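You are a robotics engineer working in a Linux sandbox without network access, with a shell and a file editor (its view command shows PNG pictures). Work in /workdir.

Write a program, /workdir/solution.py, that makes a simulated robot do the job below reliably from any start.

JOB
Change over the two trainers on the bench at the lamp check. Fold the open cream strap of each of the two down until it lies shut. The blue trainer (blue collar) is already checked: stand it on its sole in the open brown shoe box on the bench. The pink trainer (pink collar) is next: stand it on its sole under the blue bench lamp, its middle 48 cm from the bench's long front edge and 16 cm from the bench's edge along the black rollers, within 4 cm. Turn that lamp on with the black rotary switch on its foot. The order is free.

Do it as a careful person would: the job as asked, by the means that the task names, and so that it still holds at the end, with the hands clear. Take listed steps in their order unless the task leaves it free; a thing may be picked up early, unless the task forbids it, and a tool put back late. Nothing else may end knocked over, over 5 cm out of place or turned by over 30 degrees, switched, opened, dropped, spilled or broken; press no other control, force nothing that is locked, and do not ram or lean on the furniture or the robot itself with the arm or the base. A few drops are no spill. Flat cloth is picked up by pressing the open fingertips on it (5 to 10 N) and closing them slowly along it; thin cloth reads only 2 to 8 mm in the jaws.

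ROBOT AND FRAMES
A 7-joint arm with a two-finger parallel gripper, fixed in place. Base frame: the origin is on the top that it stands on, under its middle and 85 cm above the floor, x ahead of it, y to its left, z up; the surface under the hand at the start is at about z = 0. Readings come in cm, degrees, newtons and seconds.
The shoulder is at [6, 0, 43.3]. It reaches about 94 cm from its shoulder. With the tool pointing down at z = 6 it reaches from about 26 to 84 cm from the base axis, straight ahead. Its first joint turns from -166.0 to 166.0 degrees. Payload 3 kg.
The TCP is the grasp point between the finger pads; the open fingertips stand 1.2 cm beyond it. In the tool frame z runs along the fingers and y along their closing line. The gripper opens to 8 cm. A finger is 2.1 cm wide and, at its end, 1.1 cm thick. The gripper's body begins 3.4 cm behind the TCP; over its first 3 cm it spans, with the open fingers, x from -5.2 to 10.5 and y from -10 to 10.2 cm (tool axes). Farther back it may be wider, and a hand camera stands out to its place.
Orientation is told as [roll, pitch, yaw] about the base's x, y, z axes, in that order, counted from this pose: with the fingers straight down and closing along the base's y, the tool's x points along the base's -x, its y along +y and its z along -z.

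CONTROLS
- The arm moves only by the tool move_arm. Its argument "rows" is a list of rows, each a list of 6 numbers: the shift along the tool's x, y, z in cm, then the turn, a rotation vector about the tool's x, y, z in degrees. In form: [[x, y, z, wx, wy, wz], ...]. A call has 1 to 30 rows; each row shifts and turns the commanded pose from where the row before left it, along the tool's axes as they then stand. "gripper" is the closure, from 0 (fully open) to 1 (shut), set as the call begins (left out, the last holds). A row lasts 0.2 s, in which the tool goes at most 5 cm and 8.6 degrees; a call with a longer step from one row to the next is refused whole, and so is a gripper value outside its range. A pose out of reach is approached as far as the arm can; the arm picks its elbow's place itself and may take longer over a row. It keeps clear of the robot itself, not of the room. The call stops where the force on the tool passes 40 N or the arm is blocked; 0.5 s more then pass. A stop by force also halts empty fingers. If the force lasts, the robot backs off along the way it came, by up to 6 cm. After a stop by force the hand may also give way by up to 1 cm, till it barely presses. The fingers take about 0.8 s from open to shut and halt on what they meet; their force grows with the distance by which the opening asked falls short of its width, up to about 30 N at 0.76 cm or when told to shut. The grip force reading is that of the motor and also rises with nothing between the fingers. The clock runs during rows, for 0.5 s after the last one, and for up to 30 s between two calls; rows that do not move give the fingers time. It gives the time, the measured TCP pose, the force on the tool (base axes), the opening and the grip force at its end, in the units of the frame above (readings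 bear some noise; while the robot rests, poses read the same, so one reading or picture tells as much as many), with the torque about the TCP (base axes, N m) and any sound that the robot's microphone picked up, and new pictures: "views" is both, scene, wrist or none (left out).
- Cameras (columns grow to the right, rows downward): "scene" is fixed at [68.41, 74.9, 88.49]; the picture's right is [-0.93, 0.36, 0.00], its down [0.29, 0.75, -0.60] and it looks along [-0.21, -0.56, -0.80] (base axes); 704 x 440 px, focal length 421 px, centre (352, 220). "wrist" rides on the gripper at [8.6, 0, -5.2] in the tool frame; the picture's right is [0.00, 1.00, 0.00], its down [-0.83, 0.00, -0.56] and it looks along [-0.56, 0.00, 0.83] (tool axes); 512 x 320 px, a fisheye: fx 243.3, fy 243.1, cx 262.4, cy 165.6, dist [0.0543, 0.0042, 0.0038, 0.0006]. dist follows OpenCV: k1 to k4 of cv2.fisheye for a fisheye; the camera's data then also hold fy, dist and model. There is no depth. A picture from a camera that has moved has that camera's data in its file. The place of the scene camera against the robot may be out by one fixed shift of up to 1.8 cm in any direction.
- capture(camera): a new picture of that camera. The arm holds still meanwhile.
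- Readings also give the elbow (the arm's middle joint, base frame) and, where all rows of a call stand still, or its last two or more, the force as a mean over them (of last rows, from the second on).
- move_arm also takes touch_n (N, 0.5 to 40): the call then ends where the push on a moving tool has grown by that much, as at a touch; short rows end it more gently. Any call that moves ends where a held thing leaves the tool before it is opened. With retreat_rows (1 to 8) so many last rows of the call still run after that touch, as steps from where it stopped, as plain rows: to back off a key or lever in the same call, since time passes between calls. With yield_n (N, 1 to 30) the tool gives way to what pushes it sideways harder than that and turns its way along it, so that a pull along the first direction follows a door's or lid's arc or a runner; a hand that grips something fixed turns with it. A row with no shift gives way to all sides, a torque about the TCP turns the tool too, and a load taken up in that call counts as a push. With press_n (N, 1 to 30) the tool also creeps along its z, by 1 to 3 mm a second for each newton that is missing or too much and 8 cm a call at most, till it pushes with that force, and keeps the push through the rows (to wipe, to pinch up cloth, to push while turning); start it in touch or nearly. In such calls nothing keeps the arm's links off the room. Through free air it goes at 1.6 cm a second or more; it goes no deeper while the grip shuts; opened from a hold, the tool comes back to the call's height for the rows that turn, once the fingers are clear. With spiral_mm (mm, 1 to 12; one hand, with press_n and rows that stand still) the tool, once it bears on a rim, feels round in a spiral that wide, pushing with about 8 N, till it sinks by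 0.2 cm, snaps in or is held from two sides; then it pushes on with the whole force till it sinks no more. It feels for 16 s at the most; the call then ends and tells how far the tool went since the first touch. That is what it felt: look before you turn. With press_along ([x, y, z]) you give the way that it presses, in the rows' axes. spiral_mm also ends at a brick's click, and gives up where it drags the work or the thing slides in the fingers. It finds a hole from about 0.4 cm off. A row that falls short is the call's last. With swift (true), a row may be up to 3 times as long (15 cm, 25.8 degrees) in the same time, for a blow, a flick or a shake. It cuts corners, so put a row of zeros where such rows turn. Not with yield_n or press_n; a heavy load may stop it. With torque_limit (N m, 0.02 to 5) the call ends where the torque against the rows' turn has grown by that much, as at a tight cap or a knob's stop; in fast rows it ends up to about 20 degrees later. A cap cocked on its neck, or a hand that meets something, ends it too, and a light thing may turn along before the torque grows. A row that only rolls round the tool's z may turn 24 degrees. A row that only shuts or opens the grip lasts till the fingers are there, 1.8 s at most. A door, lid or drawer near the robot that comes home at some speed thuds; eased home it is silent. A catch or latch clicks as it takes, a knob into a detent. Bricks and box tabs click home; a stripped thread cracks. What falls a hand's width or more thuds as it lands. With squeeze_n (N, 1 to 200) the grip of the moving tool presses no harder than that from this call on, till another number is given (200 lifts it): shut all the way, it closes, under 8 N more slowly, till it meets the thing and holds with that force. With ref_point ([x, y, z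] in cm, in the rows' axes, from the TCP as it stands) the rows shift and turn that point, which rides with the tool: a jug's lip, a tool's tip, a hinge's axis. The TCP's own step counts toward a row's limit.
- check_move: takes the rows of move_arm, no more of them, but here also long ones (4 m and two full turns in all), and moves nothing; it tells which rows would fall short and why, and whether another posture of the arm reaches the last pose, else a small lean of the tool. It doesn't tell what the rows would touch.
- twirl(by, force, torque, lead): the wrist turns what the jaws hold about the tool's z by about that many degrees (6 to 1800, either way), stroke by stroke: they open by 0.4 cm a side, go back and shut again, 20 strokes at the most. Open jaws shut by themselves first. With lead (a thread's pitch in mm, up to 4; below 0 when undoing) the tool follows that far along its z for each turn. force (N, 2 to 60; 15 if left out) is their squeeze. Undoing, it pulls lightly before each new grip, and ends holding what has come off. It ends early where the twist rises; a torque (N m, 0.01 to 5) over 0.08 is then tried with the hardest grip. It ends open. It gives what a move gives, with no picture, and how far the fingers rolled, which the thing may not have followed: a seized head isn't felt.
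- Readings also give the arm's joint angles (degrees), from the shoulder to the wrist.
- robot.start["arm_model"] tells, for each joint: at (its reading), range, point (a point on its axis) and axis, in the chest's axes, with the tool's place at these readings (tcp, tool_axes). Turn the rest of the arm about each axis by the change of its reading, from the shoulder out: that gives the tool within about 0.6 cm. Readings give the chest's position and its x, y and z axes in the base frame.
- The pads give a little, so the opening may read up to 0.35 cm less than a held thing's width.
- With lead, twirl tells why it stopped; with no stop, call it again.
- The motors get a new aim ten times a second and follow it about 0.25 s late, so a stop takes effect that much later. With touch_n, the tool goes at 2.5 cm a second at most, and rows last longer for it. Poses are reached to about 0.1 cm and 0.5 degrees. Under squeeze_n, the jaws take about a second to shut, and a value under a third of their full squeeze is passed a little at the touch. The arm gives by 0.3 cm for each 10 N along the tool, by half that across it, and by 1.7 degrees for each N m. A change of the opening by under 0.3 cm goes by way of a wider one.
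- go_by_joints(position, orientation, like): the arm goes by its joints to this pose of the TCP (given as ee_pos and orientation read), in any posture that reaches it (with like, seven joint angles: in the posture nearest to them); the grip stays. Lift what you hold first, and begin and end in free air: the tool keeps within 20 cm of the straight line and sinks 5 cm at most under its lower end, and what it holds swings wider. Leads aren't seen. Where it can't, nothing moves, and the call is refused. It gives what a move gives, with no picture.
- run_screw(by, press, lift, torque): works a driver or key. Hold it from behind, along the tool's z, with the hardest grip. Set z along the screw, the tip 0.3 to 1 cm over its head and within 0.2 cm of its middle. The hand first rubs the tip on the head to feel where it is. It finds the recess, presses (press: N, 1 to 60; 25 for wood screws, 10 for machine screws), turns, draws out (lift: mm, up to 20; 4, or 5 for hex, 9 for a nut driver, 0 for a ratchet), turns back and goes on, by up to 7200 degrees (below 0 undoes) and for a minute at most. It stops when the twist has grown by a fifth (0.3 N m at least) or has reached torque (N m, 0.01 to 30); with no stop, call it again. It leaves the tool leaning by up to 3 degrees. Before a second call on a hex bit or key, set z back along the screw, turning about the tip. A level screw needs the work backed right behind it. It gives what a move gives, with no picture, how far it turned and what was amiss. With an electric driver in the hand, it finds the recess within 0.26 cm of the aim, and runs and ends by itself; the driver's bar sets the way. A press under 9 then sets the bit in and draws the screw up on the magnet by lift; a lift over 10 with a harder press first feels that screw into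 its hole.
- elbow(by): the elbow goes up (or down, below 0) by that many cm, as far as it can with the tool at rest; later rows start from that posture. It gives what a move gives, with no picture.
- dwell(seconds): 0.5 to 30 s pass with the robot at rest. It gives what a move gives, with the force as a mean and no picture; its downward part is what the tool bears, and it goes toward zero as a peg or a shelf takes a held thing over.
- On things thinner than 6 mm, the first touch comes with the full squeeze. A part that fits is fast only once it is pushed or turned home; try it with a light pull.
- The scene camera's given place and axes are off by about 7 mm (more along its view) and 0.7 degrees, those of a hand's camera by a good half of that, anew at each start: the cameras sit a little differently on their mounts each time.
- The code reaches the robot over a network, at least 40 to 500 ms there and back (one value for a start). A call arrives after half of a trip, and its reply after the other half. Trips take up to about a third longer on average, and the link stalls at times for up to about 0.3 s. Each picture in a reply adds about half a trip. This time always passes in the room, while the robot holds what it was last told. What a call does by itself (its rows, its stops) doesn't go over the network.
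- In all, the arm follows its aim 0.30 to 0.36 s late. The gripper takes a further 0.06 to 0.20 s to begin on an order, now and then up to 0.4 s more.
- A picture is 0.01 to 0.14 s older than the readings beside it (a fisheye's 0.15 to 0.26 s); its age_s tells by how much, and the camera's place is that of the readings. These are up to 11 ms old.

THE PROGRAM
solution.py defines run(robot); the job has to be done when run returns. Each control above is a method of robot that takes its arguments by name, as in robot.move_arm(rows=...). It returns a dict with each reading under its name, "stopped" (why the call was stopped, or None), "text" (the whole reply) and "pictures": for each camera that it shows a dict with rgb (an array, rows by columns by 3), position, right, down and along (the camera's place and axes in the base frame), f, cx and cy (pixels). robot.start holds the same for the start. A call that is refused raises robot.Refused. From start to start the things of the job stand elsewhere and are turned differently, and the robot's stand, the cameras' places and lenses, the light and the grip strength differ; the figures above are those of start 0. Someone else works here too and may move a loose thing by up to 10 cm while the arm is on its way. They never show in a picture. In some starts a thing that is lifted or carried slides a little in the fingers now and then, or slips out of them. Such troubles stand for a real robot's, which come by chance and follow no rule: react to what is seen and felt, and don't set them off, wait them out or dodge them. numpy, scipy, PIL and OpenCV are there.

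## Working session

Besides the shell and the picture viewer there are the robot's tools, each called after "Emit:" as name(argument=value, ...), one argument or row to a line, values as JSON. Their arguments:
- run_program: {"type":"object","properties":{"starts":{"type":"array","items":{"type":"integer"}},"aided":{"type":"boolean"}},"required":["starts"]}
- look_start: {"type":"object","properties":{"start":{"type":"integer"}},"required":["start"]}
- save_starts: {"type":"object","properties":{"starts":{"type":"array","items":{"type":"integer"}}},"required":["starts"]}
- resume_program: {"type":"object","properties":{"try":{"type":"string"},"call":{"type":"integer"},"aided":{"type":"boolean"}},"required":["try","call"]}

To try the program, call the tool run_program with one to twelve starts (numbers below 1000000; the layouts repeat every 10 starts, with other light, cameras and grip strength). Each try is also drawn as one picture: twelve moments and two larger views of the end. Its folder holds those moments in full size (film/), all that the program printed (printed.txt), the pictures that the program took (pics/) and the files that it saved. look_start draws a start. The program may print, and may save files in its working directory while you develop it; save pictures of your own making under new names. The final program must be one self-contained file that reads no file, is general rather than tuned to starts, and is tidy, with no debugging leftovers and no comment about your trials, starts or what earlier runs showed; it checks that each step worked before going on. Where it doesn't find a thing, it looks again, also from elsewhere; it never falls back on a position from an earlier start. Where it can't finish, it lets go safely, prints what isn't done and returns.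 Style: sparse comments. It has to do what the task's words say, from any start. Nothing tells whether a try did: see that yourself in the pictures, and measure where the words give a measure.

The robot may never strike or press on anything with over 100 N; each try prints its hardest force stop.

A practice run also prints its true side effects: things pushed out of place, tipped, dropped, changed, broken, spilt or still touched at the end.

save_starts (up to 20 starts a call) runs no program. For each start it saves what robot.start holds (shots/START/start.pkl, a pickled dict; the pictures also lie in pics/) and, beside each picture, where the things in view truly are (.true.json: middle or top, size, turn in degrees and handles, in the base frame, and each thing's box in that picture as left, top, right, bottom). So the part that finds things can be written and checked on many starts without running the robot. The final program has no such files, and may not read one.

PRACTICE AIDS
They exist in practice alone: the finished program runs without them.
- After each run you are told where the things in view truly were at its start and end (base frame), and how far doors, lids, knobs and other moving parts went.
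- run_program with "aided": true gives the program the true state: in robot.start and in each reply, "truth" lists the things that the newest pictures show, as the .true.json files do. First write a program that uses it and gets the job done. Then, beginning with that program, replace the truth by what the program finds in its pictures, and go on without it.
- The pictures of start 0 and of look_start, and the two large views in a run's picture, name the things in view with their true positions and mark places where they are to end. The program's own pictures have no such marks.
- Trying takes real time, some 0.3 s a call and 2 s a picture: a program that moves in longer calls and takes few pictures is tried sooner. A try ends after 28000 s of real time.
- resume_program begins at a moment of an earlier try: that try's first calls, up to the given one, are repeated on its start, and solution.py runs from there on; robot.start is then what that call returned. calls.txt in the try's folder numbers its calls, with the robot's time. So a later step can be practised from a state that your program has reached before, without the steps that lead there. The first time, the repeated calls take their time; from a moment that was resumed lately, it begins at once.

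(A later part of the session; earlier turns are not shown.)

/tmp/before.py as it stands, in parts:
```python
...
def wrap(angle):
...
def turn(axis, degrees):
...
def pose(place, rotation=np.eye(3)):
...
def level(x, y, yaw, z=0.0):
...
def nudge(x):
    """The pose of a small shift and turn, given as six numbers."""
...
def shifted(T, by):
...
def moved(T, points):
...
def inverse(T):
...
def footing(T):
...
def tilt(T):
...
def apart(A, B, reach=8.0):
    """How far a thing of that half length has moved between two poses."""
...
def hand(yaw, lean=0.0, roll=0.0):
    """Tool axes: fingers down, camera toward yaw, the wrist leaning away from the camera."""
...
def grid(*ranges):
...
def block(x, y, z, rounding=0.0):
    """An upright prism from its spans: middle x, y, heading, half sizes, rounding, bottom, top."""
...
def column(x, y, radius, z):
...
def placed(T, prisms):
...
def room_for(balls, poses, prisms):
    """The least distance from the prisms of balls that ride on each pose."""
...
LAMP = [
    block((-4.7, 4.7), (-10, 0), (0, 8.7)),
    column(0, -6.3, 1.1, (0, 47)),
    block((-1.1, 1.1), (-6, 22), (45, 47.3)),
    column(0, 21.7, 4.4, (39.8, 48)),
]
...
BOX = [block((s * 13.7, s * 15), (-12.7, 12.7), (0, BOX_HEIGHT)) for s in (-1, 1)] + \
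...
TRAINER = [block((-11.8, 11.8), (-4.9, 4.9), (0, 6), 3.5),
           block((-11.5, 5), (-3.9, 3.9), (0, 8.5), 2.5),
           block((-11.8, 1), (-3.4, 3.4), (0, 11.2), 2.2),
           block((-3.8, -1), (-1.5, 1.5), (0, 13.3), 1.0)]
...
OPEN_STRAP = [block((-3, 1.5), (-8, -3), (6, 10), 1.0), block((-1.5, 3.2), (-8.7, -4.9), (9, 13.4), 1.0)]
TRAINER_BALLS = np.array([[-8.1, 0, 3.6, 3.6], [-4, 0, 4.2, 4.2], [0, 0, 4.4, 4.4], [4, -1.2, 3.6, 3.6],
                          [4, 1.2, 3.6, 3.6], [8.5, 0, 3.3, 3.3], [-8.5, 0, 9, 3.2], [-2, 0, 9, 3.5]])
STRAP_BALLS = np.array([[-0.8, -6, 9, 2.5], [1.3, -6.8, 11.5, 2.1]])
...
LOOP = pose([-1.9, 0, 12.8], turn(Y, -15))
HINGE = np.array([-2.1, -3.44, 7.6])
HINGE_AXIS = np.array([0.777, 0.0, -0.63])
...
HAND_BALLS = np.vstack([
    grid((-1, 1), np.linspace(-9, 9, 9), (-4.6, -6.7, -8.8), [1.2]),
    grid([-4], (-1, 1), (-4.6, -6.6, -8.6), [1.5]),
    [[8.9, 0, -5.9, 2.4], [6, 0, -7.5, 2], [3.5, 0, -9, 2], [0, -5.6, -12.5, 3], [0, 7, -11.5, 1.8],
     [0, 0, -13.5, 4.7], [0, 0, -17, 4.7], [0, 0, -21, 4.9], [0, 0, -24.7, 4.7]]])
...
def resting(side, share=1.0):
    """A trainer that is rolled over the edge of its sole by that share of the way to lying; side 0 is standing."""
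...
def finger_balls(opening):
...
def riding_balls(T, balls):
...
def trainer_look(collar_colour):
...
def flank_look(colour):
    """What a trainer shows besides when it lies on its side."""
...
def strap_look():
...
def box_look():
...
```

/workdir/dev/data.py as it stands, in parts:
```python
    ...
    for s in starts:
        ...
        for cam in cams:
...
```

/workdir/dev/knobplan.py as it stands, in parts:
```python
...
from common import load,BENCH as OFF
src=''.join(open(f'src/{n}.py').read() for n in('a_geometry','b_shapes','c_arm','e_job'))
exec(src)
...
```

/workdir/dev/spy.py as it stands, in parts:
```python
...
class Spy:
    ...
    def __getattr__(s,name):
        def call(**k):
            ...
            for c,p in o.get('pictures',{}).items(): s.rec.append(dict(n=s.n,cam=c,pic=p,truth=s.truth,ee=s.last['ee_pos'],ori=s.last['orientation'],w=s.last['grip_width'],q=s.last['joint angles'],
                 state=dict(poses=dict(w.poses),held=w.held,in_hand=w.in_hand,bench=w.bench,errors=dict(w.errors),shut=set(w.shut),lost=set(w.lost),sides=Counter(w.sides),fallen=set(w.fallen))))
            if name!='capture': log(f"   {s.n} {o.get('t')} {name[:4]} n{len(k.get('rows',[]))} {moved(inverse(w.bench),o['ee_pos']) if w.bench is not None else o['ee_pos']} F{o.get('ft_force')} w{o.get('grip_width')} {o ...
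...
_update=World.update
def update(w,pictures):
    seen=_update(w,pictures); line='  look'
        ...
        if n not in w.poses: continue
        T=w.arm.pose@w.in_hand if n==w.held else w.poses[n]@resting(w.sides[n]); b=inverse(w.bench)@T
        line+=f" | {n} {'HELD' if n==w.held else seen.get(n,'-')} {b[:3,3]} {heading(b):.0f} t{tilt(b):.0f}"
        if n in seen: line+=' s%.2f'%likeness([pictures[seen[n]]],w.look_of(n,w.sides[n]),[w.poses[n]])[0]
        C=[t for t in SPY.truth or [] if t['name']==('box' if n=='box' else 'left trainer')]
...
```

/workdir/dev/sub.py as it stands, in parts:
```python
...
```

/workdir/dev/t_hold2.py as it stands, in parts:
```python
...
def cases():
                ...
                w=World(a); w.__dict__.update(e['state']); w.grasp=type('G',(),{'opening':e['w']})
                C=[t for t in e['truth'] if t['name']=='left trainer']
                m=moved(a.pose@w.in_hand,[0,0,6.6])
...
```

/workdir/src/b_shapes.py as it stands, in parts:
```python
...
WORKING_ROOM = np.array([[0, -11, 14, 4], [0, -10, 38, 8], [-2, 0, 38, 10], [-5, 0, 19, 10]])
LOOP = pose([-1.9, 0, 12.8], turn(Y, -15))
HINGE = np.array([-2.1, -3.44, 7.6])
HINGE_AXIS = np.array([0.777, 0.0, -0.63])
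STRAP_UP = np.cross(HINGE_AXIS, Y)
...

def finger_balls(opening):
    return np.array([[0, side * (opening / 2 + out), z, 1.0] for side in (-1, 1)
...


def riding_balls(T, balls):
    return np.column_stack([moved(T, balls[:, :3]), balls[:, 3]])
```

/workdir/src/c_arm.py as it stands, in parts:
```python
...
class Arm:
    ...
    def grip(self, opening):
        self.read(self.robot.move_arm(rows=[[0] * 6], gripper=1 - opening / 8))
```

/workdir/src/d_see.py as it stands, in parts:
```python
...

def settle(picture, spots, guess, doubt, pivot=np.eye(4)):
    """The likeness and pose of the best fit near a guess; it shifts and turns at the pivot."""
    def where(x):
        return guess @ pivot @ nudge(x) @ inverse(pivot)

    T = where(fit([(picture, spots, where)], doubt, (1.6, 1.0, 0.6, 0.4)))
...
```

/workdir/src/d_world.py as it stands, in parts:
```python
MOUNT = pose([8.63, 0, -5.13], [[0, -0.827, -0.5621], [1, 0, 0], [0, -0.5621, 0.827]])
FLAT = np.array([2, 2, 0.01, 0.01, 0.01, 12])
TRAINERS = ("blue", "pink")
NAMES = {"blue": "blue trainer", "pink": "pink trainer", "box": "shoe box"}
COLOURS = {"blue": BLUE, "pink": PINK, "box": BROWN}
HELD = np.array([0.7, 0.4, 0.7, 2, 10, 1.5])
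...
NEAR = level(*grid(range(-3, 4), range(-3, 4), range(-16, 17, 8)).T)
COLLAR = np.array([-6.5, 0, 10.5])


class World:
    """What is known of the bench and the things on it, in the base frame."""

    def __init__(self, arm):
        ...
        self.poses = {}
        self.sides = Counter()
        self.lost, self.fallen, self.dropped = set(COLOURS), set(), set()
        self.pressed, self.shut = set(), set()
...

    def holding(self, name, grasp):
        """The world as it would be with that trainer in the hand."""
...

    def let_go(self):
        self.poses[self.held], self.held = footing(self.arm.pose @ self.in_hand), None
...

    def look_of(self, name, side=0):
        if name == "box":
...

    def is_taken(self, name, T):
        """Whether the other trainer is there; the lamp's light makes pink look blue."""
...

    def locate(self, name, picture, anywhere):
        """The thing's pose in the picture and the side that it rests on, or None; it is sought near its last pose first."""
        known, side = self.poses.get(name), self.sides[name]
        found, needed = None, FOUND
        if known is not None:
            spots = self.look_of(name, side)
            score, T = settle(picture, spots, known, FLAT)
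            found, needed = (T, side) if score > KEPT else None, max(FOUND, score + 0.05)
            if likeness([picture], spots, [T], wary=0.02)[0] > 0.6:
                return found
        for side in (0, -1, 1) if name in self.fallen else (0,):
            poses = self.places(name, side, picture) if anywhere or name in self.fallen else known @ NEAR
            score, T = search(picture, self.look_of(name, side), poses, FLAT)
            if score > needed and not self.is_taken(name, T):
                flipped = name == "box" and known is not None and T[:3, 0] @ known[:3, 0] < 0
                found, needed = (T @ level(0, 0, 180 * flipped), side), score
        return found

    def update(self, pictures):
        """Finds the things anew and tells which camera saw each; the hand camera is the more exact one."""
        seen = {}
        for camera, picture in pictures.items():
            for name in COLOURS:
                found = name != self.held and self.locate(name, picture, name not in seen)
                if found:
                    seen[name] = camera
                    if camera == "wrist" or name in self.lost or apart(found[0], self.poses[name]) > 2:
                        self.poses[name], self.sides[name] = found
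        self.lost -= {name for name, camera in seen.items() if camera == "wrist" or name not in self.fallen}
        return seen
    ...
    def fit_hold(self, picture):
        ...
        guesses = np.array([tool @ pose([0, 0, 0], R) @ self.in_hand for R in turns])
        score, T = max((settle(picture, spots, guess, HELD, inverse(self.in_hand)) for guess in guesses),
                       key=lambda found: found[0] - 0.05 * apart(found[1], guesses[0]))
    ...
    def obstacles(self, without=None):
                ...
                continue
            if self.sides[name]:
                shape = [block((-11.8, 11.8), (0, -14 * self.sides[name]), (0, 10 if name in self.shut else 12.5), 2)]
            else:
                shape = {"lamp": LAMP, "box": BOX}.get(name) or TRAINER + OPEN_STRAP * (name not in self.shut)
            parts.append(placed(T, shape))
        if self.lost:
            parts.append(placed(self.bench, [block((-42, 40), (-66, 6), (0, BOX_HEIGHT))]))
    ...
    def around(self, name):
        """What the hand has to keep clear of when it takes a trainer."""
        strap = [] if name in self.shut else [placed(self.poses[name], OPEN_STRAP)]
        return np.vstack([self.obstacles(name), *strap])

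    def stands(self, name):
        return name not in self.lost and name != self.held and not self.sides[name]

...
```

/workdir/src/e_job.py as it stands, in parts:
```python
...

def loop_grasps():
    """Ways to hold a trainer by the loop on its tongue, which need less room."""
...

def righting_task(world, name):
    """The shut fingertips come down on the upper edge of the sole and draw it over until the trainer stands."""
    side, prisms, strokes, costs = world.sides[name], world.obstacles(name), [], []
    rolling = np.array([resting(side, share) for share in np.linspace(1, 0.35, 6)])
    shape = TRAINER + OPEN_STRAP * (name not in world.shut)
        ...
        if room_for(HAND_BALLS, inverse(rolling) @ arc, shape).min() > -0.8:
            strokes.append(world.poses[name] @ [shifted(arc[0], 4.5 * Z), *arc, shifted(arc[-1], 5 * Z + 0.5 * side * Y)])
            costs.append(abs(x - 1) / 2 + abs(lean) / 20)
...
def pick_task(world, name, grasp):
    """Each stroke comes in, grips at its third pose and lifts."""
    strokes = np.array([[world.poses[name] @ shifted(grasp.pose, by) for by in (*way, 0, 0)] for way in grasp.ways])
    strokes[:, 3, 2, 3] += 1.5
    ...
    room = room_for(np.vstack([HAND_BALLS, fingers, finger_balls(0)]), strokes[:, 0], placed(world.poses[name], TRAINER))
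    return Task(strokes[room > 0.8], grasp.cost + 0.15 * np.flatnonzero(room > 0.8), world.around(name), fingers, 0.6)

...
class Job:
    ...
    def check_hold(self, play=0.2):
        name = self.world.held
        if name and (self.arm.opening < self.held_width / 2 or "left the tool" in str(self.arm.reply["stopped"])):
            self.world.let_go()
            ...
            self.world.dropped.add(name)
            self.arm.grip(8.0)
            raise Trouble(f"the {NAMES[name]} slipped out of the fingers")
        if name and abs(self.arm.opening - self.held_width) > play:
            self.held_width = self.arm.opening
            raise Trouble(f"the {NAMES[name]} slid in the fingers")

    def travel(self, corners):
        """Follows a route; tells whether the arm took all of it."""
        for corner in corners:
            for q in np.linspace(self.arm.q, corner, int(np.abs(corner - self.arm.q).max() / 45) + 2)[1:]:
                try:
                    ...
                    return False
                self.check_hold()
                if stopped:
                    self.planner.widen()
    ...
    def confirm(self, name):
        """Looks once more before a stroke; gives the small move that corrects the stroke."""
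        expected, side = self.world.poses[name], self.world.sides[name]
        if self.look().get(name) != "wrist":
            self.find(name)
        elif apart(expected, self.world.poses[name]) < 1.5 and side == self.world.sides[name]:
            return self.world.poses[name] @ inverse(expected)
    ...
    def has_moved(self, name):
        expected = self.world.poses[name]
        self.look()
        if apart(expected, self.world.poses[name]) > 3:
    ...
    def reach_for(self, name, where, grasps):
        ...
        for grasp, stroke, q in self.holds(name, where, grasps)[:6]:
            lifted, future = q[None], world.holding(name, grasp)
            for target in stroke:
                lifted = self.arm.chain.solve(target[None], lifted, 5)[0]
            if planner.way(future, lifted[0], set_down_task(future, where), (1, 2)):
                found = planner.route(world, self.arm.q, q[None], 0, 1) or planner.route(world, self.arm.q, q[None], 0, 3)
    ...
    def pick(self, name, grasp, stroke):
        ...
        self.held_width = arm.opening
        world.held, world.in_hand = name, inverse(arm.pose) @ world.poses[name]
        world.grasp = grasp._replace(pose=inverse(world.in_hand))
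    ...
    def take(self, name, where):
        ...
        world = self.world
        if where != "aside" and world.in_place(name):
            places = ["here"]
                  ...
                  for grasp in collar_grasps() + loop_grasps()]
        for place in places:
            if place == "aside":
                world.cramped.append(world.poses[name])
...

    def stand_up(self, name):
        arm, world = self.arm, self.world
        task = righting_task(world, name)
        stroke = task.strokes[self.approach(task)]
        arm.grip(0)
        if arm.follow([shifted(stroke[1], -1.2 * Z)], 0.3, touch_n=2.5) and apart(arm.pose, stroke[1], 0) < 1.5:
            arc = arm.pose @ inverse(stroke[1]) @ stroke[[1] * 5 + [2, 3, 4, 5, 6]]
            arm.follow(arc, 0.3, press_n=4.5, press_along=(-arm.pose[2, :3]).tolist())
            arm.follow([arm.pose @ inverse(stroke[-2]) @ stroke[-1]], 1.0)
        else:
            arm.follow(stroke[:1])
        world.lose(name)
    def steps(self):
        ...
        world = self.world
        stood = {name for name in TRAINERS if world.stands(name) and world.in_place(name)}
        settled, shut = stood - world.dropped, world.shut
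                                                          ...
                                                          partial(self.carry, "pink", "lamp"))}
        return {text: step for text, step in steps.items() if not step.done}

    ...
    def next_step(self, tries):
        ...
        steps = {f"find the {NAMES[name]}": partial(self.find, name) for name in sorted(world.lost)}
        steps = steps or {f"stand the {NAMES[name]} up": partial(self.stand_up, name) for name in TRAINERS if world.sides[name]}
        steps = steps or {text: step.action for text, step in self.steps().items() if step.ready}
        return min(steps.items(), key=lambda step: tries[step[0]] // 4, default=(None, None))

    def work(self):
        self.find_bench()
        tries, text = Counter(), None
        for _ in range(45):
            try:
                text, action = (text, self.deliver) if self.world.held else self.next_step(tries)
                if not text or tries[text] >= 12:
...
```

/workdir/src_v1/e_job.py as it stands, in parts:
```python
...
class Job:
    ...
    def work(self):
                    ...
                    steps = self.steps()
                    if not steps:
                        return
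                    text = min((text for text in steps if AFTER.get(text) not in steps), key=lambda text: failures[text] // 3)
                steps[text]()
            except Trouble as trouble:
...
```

```bash
cd /workdir; cat > dev/x_probe.py <<'EOF'
def truepose(truth,near):
    out=[]
    for t in truth:
        if t['name']!='left trainer': continue
        S=[s for s in truth if 'strap' in s['name'] and np.linalg.norm(np.subtract(s['pivot'],t['centre']))<5]
        if not S: continue
        s=S[0]; c=np.array(t['centre'])
        R=Rotation.align_vectors([np.array(s['axis'])*10,np.subtract(s['pivot'],c)],[HINGE_AXIS*10,HINGE-[0,0,6.62]])[0].as_matrix()
        out.append(pose(c-R@[0,0,6.62],R))
    return min(out,key=lambda T:apart(T,near,0))
def work(j):
    j.find_bench(); j.survey(); w,arm=j.world,j.arm; name='pink'
    j.fold(name)
    def state(T0):
        H=inverse(truepose(j.robot.capture(camera='wrist')['truth'],arm.pose@T0))@arm.pose; D=T0@H
        return 'w%.2f d%.1f r%s'%(arm.opening,np.linalg.norm(D[:3,3]),np.round(Rotation.from_matrix(D[:3,:3]).as_rotvec(degrees=True)).astype(int))
    for yaw,lean,low in ((90,30,11.15),(90,30,12.1),(90,0,11.2),(0,0,11.75),(90,30,11.5)):
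        z=low+1.2*np.cos(np.radians(lean))+1.05*np.sin(np.radians(lean))
        def task():
            S=[]
            for y in (yaw,yaw+180):
                g=pose(LOOP[:3,3]+(z-12.8)*LOOP[:3,2],(LOOP[:3,:3] if yaw else np.eye(3))@hand(y,lean)); S.append([w.poses[name]@shifted(g,by*Z) for by in (5,1,0,4)])
            return Task(np.array(S),np.zeros(2),w.around(name),finger_balls(5.5),0.6)
        j.find(name); k=j.approach(task()); j.look(); s=task().strokes[k]
        arm.grip(5.5); arm.follow(s[:1]); st=arm.follow(s[1:3],0.5,touch_n=4); arm.grip(0); T0=inverse(arm.pose)@w.poses[name]; home=arm.pose
        line=[f'{yaw} {lean} {low} F{arm.reply["ft_force"]}',state(T0)]
        arm.follow(s[3:],0.5); line.append(state(T0)); up=arm.pose
        for angle in (20,45):
            for sign in (1,-1):
                T=up@pose([0,0,0],turn(Y,sign*angle))
                if sign*lean<0 or not lean: continue
                arm.follow([T]); line.append(f'turn{sign*angle} '+state(T0)); arm.follow([up])
        for amp in (3,6):
            for way in (up[:3,:3].T@w.poses[name][:3,1],up[:3,:3].T@w.poses[name][:3,0]):
                if arm.opening>0.3:
                    r=lambda a:[*(a*way).tolist(),0,0,0]
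                    arm.read(j.robot.move_arm(rows=[r(amp/2),r(0),r(-amp),r(0),r(amp),r(0),r(-amp),r(0),r(amp/2)],swift=True)); line.append(f'shake{amp} '+state(T0))
        print(' | '.join(line))
        if arm.opening>0.3: arm.follow([shifted(home,-Z)],0.5,touch_n=4)
        arm.grip(5.5); arm.shift(7*Z)
Job.work=work
Job.steps=lambda j:{}
EOF
dev/build dev/x_probe.py
```

```text
(no output)
```

Emit:
run_program(
  starts=[8],
  aided=true,
)

```text
start 8: the program ran to its end; ended at 314 s after 169 calls; force stops 0; side effects: none; picture: runs/035_start8/film.png
truly, at the start (base frame, cm): hook-and-loop strap middle [26.9, 43.6, 9.6], turned to 110.1 degrees (shut 0.0, open 120.0); left trainer middle [32.3, 39.4, 6.6], turned -123.0 degrees; box top [33.9, 72.1, 0.4], turned -135.0 degrees; hook-and-loop strap middle [11.3, 54.3, 9.6], turned to 110.1 degrees (shut 0.0, open 120.0); left trainer middle [16.0, 59.4, 6.6], turned -37.0 degrees; bench UV spot top [40.3, 26.2, 0.0], turned -135.0 degrees; bench lamp switch middle [55.1, 11.3, 4.3], turned to 0.0 degrees (shut 0.0, open 60.0)
truly, at the end (base frame, cm): hook-and-loop strap middle [26.9, 43.6, 9.6], turned to 110.1 degrees (shut 0.0, open 120.0); left trainer middle [32.3, 39.4, 6.6], turned -123.0 degrees; box top [34.4, 72.6, 0.4], turned -135.0 degrees; hook-and-loop strap middle [10.3, 51.0, 9.4], turned to -0.0 degrees (shut 0.0, open 120.0); left trainer middle [10.6, 50.4, 6.6], turned -60.0 degrees; bench UV spot top [40.3, 26.2, 0.0], turned -135.0 degrees; bench lamp switch middle [55.1, 11.3, 4.3], turned to 0.0 degrees (shut 0.0, open 60.0); conveyor speed switch middle [42.5, 62.3, 34.0], turned to 0.0 degrees (shut 0.0, open 60.0); shoe box middle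 [34.4, 72.6, 7.5], turned -135.0 degrees; ledge lamp switch middle [42.5, 62.3, 42.5], turned to 60.0 degrees (shut 0.0, open 60.0); conveyor stop button middle [47.6, 67.4, 34.0], slid to -0.0 (shut 0.0, open 0.4)
truly, parts that move: hook-and-loop strap turns from 0 (shut) to 120 (open) degrees: 110.1 at the start, 110.1 to 110.1 on the way, 110.1 at the end; hook-and-loop strap turns from 0 (shut) to 120 (open) degrees: 110.1 at the start, 11.7 to 110.1 on the way, 11.7 at the end; bench lamp switch turns from 0 (shut) to 60 (open) degrees: 0 at the start, 0 to 0 on the way, 0 at the end; conveyor speed switch turns from 0 (shut) to 60 (open) degrees: 0 at the start, 0 to 0 on the way, 0 at the end; ledge lamp switch turns from 0 (shut) to 60 (open) degrees: 60 at the start, 60 to 60 on the way, 60 at the end; conveyor stop button slides from 0 (shut) to 4 (open) mm: -0 at the start, -0 to -0 on the way, -0 at the end; heater switch turns from 0 (shut) to 60 (open) degrees: 60 at the start, 60 to 60 on the way, 60 at the end; conveyor start button slides from 0 (shut) to 4 (open) mm: -0 at the start, -0 to -0 on the way, -0 at the end
90 30 11.15 F[-0.4, 2.1, 2.4] | w1.60 d0.4 r[-1 -1 -1] | w1.60 d0.4 r[-1 -1 -1] | turn20 w1.58 d0.4 r[-2  9  2] | turn45 w1.41 d1.1 r[-5 43 -8] | shake3 w0.63 d1.1 r[-2 15 -3] | shake3 w0.63 d1.1 r[-3 16 -2] | shake6 w0.63 d1.0 r[-2 12 -3] | shake6 w0.63 d1.1 r[-2 13 -2]
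90 30 12.1 F[0.2, 1.1, 0.9] | w0.69 d0.1 r[0 0 0] | w0.68 d0.1 r[-2  0 -2] | turn20 w0.68 d0.1 r[-2  0 -1] | turn45 w0.68 d0.4 r[-5 19 -4] | shake3 w0.68 d0.4 r[-5 18 -4] | shake3 w0.68 d0.4 r[-5 19 -4] | shake6 w0.68 d0.5 r[-5 18 -4] | shake6 w0.68 d0.4 r[-5 18 -4]
90 0 11.2 F[-1.3, 0.8, 0.7] | w1.83 d0.6 r[2 0 0] | w1.82 d0.6 r[2 0 0] | shake3 w1.82 d0.6 r[ 2  0 -1] | shake3 w1.82 d0.6 r[2 0 0] | shake6 w1.82 d0.6 r[ 2  1 -1] | shake6 w1.82 d0.7 r[ 2  1 -1]
0 0 11.75 F[0.3, -1.0, 0.5] | w1.15 d0.3 r[-1  0  0] | w1.15 d0.2 r[0 0 0] | shake3 w1.15 d0.1 r[0 0 0] | shake3 w1.15 d0.2 r[0 0 0] | shake6 w1.15 d0.1 r[0 0 1] | shake6 w1.15 d0.2 r[-1  0 -1]
90 30 11.5 F[0.8, 0.3, 1.3] | w1.53 d0.4 r[ 1  0 -3] | w1.53 d0.5 r[ 2  1 -3] | turn20 w1.53 d0.7 r[ 4 15 -7] | turn45 w0.58 d1.3 r[ 4 44  3] | shake3 w0.59 d1.0 r[ 3 17  4] | shake3 w0.59 d1.1 r[ 3 16  4] | shake6 w0.59 d1.1 r[ 3 13  3] | shake6 w0.59 d1.1 r[ 2 12  4]
```

```bash
cd /workdir; cp -r src dev/src_v1; cat > /tmp/e.py <<'EOF'
exec(open('/workdir/dev/sub.py').read())
# shapes
sub('b_shapes','LOOP = pose([-1.9, 0, 12.8], turn(Y, -15))\n','LOOP = pose([-1.9, 0, 12.8], turn(Y, -15))\nMIDDLE = np.array([-1.0, 0.0, 5.0])\n')
sub('b_shapes','def finger_balls(opening):','''def propped(roll, pitch):
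    """A trainer that touches the bench and leans on something at these angles."""
    T = pose([0, 0, 0], turn(Y, pitch) @ turn(X, roll))
    balls = riding_balls(T, TRAINER_BALLS)
    return shifted(T, (balls[:, 3] - balls[:, 2]).max() * Z)


def is_tipped(T):
    return tilt(T) > 1


def side_down(T):
    """The side on which a trainer lies, or 0."""
    return int(np.sign(T[2, 1])) if abs(T[2, 1]) > 0.97 else 0


def lifted(tool, T):
    """Where the tool goes to take a trainer at that pose off the bench; a tipped one has to hang by its loop."""
    if not is_tipped(T):
        return shifted(tool, 1.5 * Z)
    return pose([*moved(T, MIDDLE)[:2], max(15.5, tool[2, 3] + 3)], tool[:3, :3])


def hanging(tool, in_hand):
    """How a trainer sits in the fingers once it has swung round its loop as far as their friction lets it."""
    loop, middle = moved(in_hand, [LOOP[:3, 3], MIDDLE])
    angle = wrap(np.degrees(np.arctan2(-tool[2, 0], -tool[2, 2]) - np.arctan2(*(middle - loop)[[0, 2]])))
    return pose(loop, turn(Y, angle - np.clip(angle, -20, 20))) @ pose(-loop) @ in_hand


def finger_balls(opening):''')
sub('b_shapes','''    return np.column_stack([moved(T, balls[:, :3]), balls[:, 3]])
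''','''    return np.column_stack([moved(T, balls[:, :3]), balls[:, 3]])


def columns_round(T, balls):
    return [column(x, y, radius + 0.8, (0, z + radius + 0.8)) for x, y, z, radius in riding_balls(T, balls)]
''')
# seeing
sub('d_see','''def settle(picture, spots, guess, doubt, pivot=np.eye(4)):
    """The likeness and pose of the best fit near a guess; it shifts and turns at the pivot."""
    def where(x):
        return guess @ pivot @ nudge(x) @ inverse(pivot)
''','''def settle(picture, spots, guess, doubt, pivot=None):
    """The likeness and pose of the best fit near a guess; it shifts and turns at the pivot, or else at the middle."""
    pivot = pose(moved(guess, MIDDLE)) if pivot is None else pivot

    def where(x):
        return pivot @ nudge(x) @ inverse(pivot) @ guess
''')
# world
sub('d_world','FLAT = np.array([2, 2, 0.01, 0.01, 0.01, 12])\n','''FLAT = np.array([2, 2, 0.01, 0.01, 0.01, 12])
TIPPED = np.array([2, 2, 0.3, 3, 3, 12])
LOOSE = np.array([2, 2, 1.2, 15, 15, 12])
''')
sub('d_world','''COLLAR = np.array([-6.5, 0, 10.5])
''','''COLLAR = np.array([-6.5, 0, 10.5])
# The ways in which a thing may rest, each with the doubt about it.
RESTS = [([resting(0)], FLAT), ([resting(-1), resting(1)], TIPPED),
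         ([propped(*angles) for angles in grid((-25, 0, 25), (-25, 0, 25))], LOOSE),
         ([propped(*angles) for angles in grid((-85, -55, 55, 85), (-25, 0, 25))], LOOSE)]
''')
sub('d_world','        self.sides = Counter()\n','')
between('d_world','    def holding(self','    def let_go','''    def hold(self, name, grasp, tool):
        """Notes that a trainer is gripped at that tool pose and lifted."""
        T = self.poses[name]
        self.held, self.in_hand = name, inverse(tool) @ T
        if is_tipped(T):
            self.in_hand = hanging(tool, self.in_hand)
        self.grasp = grasp._replace(pose=inverse(self.in_hand))
        self.poses = {**self.poses, name: footing(lifted(tool, T) @ self.in_hand)}

    def holding(self, name, grasp):
        """The world as it would be with that trainer in the hand."""
        future = copy(self)
        future.hold(name, grasp, self.poses[name] @ grasp.pose)
        return future

''')
between('d_world','    def look_of(self','    def is_taken','''    def look_of(self, name, T=np.eye(4)):
        if name == "box":
            return box_look()
        colour = COLOURS[name]
        return np.concatenate([trainer_look(colour)] + [strap_look()] * (name in self.shut) + [flank_look(colour)] * int(tilt(T) > 45))

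    def places(self, name, rest, picture):
        """The poses on the bench that the colours in the picture leave open for a thing that rests in that way."""
        if name == "box":
            poses, mark = level(*grid(range(-45, 40, 2), range(-60, 4, 2), range(0, 180, 6)).T), 7 * Z
        else:
            poses = level(*grid(np.arange(-50, 35, 1.2), np.arange(-76, 8, 1.2), range(0, 360, 10)).T)
            mark = moved(rest, [0, 3.8 * np.sign(rest[2, 1]), 3.6] if tilt(rest) > 45 else COLLAR)
        return self.bench @ poses[picture.shows(COLOURS[name], moved(self.bench, poses[:, :3] @ np.r_[mark, 1]))] @ rest

''')
between('d_world','    def locate(self','    def update','''    def locate(self, name, picture, anywhere):
        """The thing's pose in the picture, or None; it is sought near its last pose first."""
        known, fallen = self.poses.get(name), name in self.fallen
        found, needed = None, FOUND
        if known is not None:
            spots = self.look_of(name, known)
            score, T = settle(picture, spots, known, TIPPED if is_tipped(known) else FLAT)
            found, needed = T if score > KEPT else None, max(FOUND, score + (-0.04 if is_tipped(known) else 0.05))
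            if likeness([picture], spots, [T], wary=0.02)[0] > 0.6 and not fallen:
                return found
        for rests, doubt in RESTS if fallen else RESTS[:1]:
            if doubt is LOOSE and (needed > 0.62 or "dist" not in picture.data):
                break
            poses = np.vstack([self.places(name, rest, picture) for rest in rests]) if anywhere or fallen else known @ NEAR
            score, T = search(picture, self.look_of(name, rests[0]), poses, doubt)
            if score - 0.08 * (doubt is LOOSE) > needed and not self.is_taken(name, T):
                flipped = name == "box" and known is not None and T[:3, 0] @ known[:3, 0] < 0
                found, needed = T @ level(0, 0, 180 * flipped), score - 0.08 * (doubt is LOOSE)
        return footing(found) if found is not None and tilt(found) < 6 else found

''')
sub('d_world','''                found = name != self.held and self.locate(name, picture, name not in seen)
                if found:
                    seen[name] = camera
                    if camera == "wrist" or name in self.lost or apart(found[0], self.poses[name]) > 2:
                        self.poses[name], self.sides[name] = found
''','''                found = None if name == self.held else self.locate(name, picture, name not in seen)
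                if found is not None:
                    seen[name] = camera
                    if camera == "wrist" or name in self.lost or apart(found, self.poses[name]) > 2:
                        self.poses[name] = found
''')
sub('d_world','settle(picture, spots, guess, HELD, inverse(self.in_hand))','settle(picture, spots, guess, HELD, tool)')
sub('d_world','''            if self.sides[name]:
                shape = [block((-11.8, 11.8), (0, -14 * self.sides[name]), (0, 10 if name in self.shut else 12.5), 2)]
            else:
                shape = {"lamp": LAMP, "box": BOX}.get(name) or TRAINER + OPEN_STRAP * (name not in self.shut)
            parts.append(placed(T, shape))
''','''            shape = {"lamp": LAMP, "box": BOX}.get(name) or TRAINER + OPEN_STRAP * (name not in self.shut)
            parts.append(columns_round(T, self.balls(name)) if is_tipped(T) else placed(T, shape))
''')
sub('d_world','''        strap = [] if name in self.shut else [placed(self.poses[name], OPEN_STRAP)]
        return np.vstack([self.obstacles(name), *strap])
''','''        T = self.poses[name]
        strap = columns_round(T, STRAP_BALLS) if is_tipped(T) else placed(T, OPEN_STRAP)
        return np.vstack([self.obstacles(name)] + [strap] * (name not in self.shut))
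''')
sub('d_world','and not self.sides[name]','and not is_tipped(self.poses[name])')
# arm
sub('c_arm','        self.read(self.robot.move_arm(rows=[[0] * 6], gripper=1 - opening / 8))','        return self.read(self.robot.move_arm(rows=[[0] * 6], gripper=1 - opening / 8))')
# job
between('e_job','def loop_grasps','def righting_task','''def loop_grasps(leans=(0, 15, -15, 30, -30, 45)):
    """Ways to hold a trainer by the loop on its tongue, which need less room."""
    grasps = []
    for yaw, lean in grid((0, 180, 90, -90), leans):
        if yaw % 180:
            base, tips = LOOP[:3, :3], 11.2 if abs(lean) < 50 else 11.9
        elif (-20 if yaw else -35) < lean < 50:
            base, tips = np.eye(3), 11.7
        else:
            continue
        axes = base @ hand(yaw, lean)
        height = tips + 1.2 * np.cos(np.radians(lean)) + 1.05 * np.sin(np.radians(abs(lean)))
        ways = [[way, 1.5 * Z] for way in (5 * Z, 3 * Z, Z - 5 * axes[:, 2], 2 * Z + 4 * axes[:, 0], 2 * Z - 4 * axes[:, 0])]
        cost = 1.5 + min(2.25, (lean / 30) ** 2) + 0.3 * bool(yaw) + 0.7 * bool(yaw % 180) + (lean < -50)
        grasps.append(Grasp("loop", cost, pose(LOOP[:3, 3] + (height - LOOP[2, 3]) * base[:, 2], axes), 0, 5.5, (0.4, 2.6), ways))
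    return grasps


''')
sub('e_job','''    side, prisms, strokes, costs = world.sides[name], world.obstacles(name), [], []
''','''    side, prisms, strokes, costs = side_down(world.poses[name]), world.obstacles(name), [], []
    spot = footing(world.poses[name] @ inverse(resting(side)))
''')
sub('e_job','strokes.append(world.poses[name] @ [shifted(arc[0], 4.5 * Z)','strokes.append(spot @ [shifted(arc[0], 4.5 * Z)')
between('e_job','''    strokes = np.array([[world.poses[name] @ shifted(grasp.pose, by)''','    return Task(strokes[room','''    T, fingers = world.poses[name], finger_balls(grasp.opening)
    strokes = np.array([[shifted(grasp.pose, by) for by in (*way, 0)] for way in grasp.ways])
    room = room_for(np.vstack([HAND_BALLS, fingers, finger_balls(0)]), strokes[:, 0], TRAINER)
    strokes = np.array([[*stroke, lifted(stroke[-1], T)] for stroke in T @ strokes])
''')
sub('e_job','self.arm.opening < self.held_width / 2 or','self.arm.opening < 0.7 * self.world.grasp.widths[0] or')
sub('e_job','''        expected, side = self.world.poses[name], self.world.sides[name]
''','''        expected = self.world.poses[name]
''')
sub('e_job',' < 1.5 and side == self.world.sides[name]:',' < 1.5:')
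sub('e_job','''        arm.grip(8.0)
        k = self.approach(task)
        self.look()
        world.fit_lamp''','''        arm.grip(8.0)
        try:
            k = self.approach(task)
        except NoWay:
            nearest = min(TRAINERS, key=lambda name: apart(world.poses[name], expected, 0))
            if apart(world.poses[nearest], expected, 0) > 36:
                raise
            return self.carry(nearest, "aside")
        self.look()
        world.fit_lamp''')
sub('e_job','''            lifted, future = q[None], world.holding(name, grasp)
            for target in stroke:
                lifted = self.arm.chain.solve(target[None], lifted, 5)[0]
            if planner.way(future, lifted[0], set_down''','''            after, future = q[None], world.holding(name, grasp)
            for target in stroke:
                after = self.arm.chain.solve(target[None], after, 5)[0]
            if planner.way(future, after[0], set_down''')
sub('e_job','''            arm.grip(0)
            if grasp.widths[0] < arm.opening < grasp.widths[1]:
''','''            if not arm.grip(0) and grasp.widths[0] < arm.opening < grasp.widths[1]:
''')
between('e_job','''        world.held, world.in_hand = name, inverse(arm.pose)''','        self.check_hold()\n        self.look()','''        top = lifted(arm.pose, world.poses[name])
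        world.hold(name, grasp, arm.pose)
        world.fallen.discard(name)
        arm.follow([top], 0.4)
''')
between('e_job','''        if where != "aside" and world.in_place(name):''','        for place in places:\n            if place == "aside"','''        tipped = is_tipped(world.poses[name])
        if where != "aside" and world.in_place(name):
            where = "here"
        places = dict.fromkeys([where] + ["aside"] * int(tipped or where != "here"))
        if where == "box":
            self.find("box")
        grasps = loop_grasps((0, 25, -25, 45, -45, 65, -65, 75, -75, 85)) if tipped else collar_grasps() + loop_grasps()
        grasps = [grasp._replace(cost=grasp.cost + 1.5 * self.gripped[name, grasp.part]) for grasp in grasps]
''')
sub('e_job','''    def stand_up(self, name):
        arm, world''','''    def stand_up(self, name):
        try:
            self.take(name, "here")
        except NoWay:
            if not side_down(self.world.poses[name]):
                raise
            return self.roll_up(name)
        self.deliver()

    def roll_up(self, name):
        arm, world''')
between('e_job','        stood = {name for name in TRAINERS if world.stands','        return {text: step','''        upright = {name for name in TRAINERS if world.stands(name)}
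        stood = {name for name in upright if world.in_place(name)}
        settled, ready = stood - world.dropped, upright & world.shut
        steps = {
            "shut the strap of the blue trainer": Step("blue" in world.shut, "blue" in upright, partial(self.fold, "blue")),
            "stand the blue trainer in the box": Step("blue" in settled, "blue" in ready, partial(self.carry, "blue", "box")),
            "shut the strap of the pink trainer": Step("pink" in world.shut, "pink" in upright, partial(self.fold, "pink")),
            "turn the lamp on": Step(world.lit, True, self.switch_on),
            "stand the pink trainer under the lamp": Step("pink" in settled, "pink" in ready and "blue" in stood,
                                                          partial(self.carry, "pink", "lamp"))}
''')
between('e_job','''        steps = steps or {f"stand the {NAMES[name]} up"''','        return min(steps.items()','''        if not steps:
            steps = {f"stand the {NAMES[name]} up": partial(self.stand_up, name) for name in TRAINERS if not world.stands(name)}
            steps.update({text: step.action for text, step in self.steps().items() if step.ready})
''')
sub('e_job','''        tries, text = Counter(), None
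        for _ in range(45):
            try:
''','''        tries, text, left = Counter(), None, len(self.steps())
        for _ in range(60):
            if len(self.steps()) < left:
                tries, left = Counter(), len(self.steps())
            try:
''')
EOF
python /tmp/e.py; grep -n "sides" src/*.py; sed -i 's/w.poses\[n\]@resting(w.sides\[n\])/w.poses[n]/; s/w.look_of(n,w.sides\[n\])/w.look_of(n,w.poses[n])/; s/sides=Counter(w.sides),//; s/,.stand_up.): traced/,"stand_up","roll_up"): traced/' dev/spy.py; dev/build; grep -n roll_up dev/spy.py | cut -c1-50; export OMP_NUM_THREADS=1; (python dev/mock.py l 4 1 2 5 > /tmp/m1.txt 2>&1 &  python dev/mock.py l 0 3 9 7 > /tmp/m2.txt 2>&1; wait); cut -c1-420 /tmp/m1.txt /tmp/m2.txt
```

```text
src/d_look.py:22:def patch(middle, right, up, colour, width, spacing, sides="brtl"):
src/d_look.py:23:    """The bottom, right, top and left borders of a rectangle, given by its middle and half sides."""
src/d_look.py:26:                           for k in range(4) if "brtl"[k] in sides])
src/d_look.py:77:    """What a trainer shows besides when it lies on its side."""
28:for n in('survey','find','fold','switch_on','ch
4 OK 148s/61 surv 0s/1 NOROUTE NOROUTE NOROUTE NOROUTE reac 13s/0 fold 24s/2 !!no grasp suits the blue trainer reac 29s/5 G6/2,-0,1 pick 0s/0 set_>aside(-18,-14,150) 2s/2 fold 39s/9 fold 3s/1 NOROUTE reac 8s/4 G2/3,3,-0 pick 0s/0 set_>aside(-14,-34,120) 2s/2 fold 23s/7 fold 2s/1 reac 15s/4 G6/2,-0,1 pick 0s/0 set_>box(17,-14,-18) 2s/6 swit 5s/14 reac 24s/2 G6/3,-0,1 pick 0s/0 set_>lamp(-16,-48,-135) 2s/2
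1 OK 77s/54 surv 3s/2 fold 5s/2 NOROUTE NOROUTE reac 11s/2 G2/3,3,-0 pick 0s/0 set_>box(16,-15,-23) 1s/9 reac 18s/4 G2/3,0,0 pick 0s/0 set_>aside(-22,-14,150) 1s/1 fold 22s/7 fold 2s/2 swit 6s/9 reac 15s/3 G6/2,-0,1 pick 0s/0 set_>lamp(-16,-48,-120) 2s/4
2 OK 109s/57 surv 2s/4 NOROUTE NOROUTE NOROUTE NOROUTE reac 23s/2 G2/2,-7,-0 pick 0s/0 set_>aside(-14,-38,-60) 1s/1 fold 27s/4 reac 18s/4 G2/2,-3,0 pick 0s/0 set_>aside(-18,-38,-150) 1s/2 fold 21s/8 fold 1s/1 NOROUTE reac 15s/4 G2/3,-0,1 pick 0s/0 NOROUTE set_>box(19,-14,-28) 3s/5 fold 4s/3 swit 6s/8 reac 19s/3 G6/2,-0,1 pick 0s/0 set_>lamp(-16,-48,-120) 2s/4
5 OK 54s/43 surv 0s/1 fold 2s/2 reac 11s/3 G6/2,-0,1 pick 0s/0 set_>box(19,-9,8) 1s/6 fold 4s/2 swit 6s/11 reac 20s/3 G6/2,-0,1 pick 0s/0 set_>lamp(-16,-48,-135) 1s/1
0 OK 65s/41 surv 2s/2 fold 5s/2 reac 10s/4 G6/2,-0,1 pick 0s/0 set_>box(19,-8,-3) 2s/4 fold 6s/3 swit 7s/8 reac 22s/2 G6/2,-0,1 pick 0s/0 set_>lamp(-16,-48,-135) 2s/2
3 OK 88s/47 surv 5s/3 NOROUTE NOROUTE reac 17s/2 G2/2,-7,-0 pick 0s/0 set_>aside(-10,-30,-60) 1s/2 fold 21s/6 fold 5s/3 reac 14s/3 G6/2,-0,1 pick 0s/0 set_>box(17,-13,-56) 2s/3 fold 6s/2 swit 6s/8 reac 17s/2 G6/2,-0,1 pick 0s/0 set_>lamp(-16,-48,-120) 2s/2
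9 OK 61s/47 surv 3s/4 fold 4s/2 NOROUTE reac 12s/5 G2/2,7,-0 pick 0s/0 set_>box(15,-15,-137) 2s/6 fold 5s/2 swit 6s/8 reac 18s/3 G6/2,-0,1 pick 0s/0 set_>lamp(-16,-48,-120) 2s/5
7 OK 58s/50 surv 0s/1 fold 4s/3 NOROUTE reac 9s/6 G2/2,3,0 pick 0s/0 set_>box(18,-10,-10) 1s/5 fold 5s/6 swit 6s/9 reac 22s/4 G6/2,-0,1 pick 0s/0 set_>lamp(-16,-48,-120) 2s/3
```

```bash
cd /workdir; cat > dev/drop.py <<'EOF'
DROPS=[2]; G=[None]
_swing=Arm.swing
def swing(arm,q):
    w=JOB.world
    if G[0] is None: G[0]=np.random.default_rng(int(abs(SPY.start['pictures']['scene']['rgb'][::7,::7].sum())))
    if w.held and DROPS[0]:
        t,R=arm.chain.forward(q[None])[:2]; T=pose(t[0],R[0]); h0,h1=(arm.pose@w.in_hand)[2,3],(T@w.in_hand)[2,3]
        if (h0+h1)/2>9 and G[0].random()<0.55:
            DROPS[0]-=1; f=G[0].uniform(0.1,0.9); mid=arm.q+f*(q-arm.q); _swing(arm,mid)
            d=arm.pose[:3,:3].T@(T[:3,3]-arm.pose[:3,3]); d=d/max(1,np.linalg.norm(d)/14)
            log('DROP',(inverse(w.bench)@arm.pose@w.in_hand)[:3,3],np.linalg.norm(d).round())
            arm.read(arm.robot.move_arm(rows=[[*(d/3).tolist(),0,0,0]]*3,gripper=0.0)); arm.grip(0)
            return None
    return _swing(arm,q)
Arm.swing=swing
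EOF
cat > dev/rec <<'EOF'
#!/bin/bash
# recovery view of a log
/workdir/dev/lg $1 400 | grep -v "^   [0-9].* go_b n0 .* w[0-9.]* *$" | sed -E 's/ \| box (scene|-|wrist).*//; s/ \| (blue|pink) (scene|-)[^|]*//g; s/array//g; s/ +/ /g; s/ -?0\. ?\]/]/g' | grep -v "^ look$" | awk '/^DROP|^!!/{n='${2:-14}'} n>0{print; n--}' | cut -c1-${3:-120}
EOF
chmod +x dev/rec; dev/build dev/spy.py dev/drop.py
```

```text
(no output)
```

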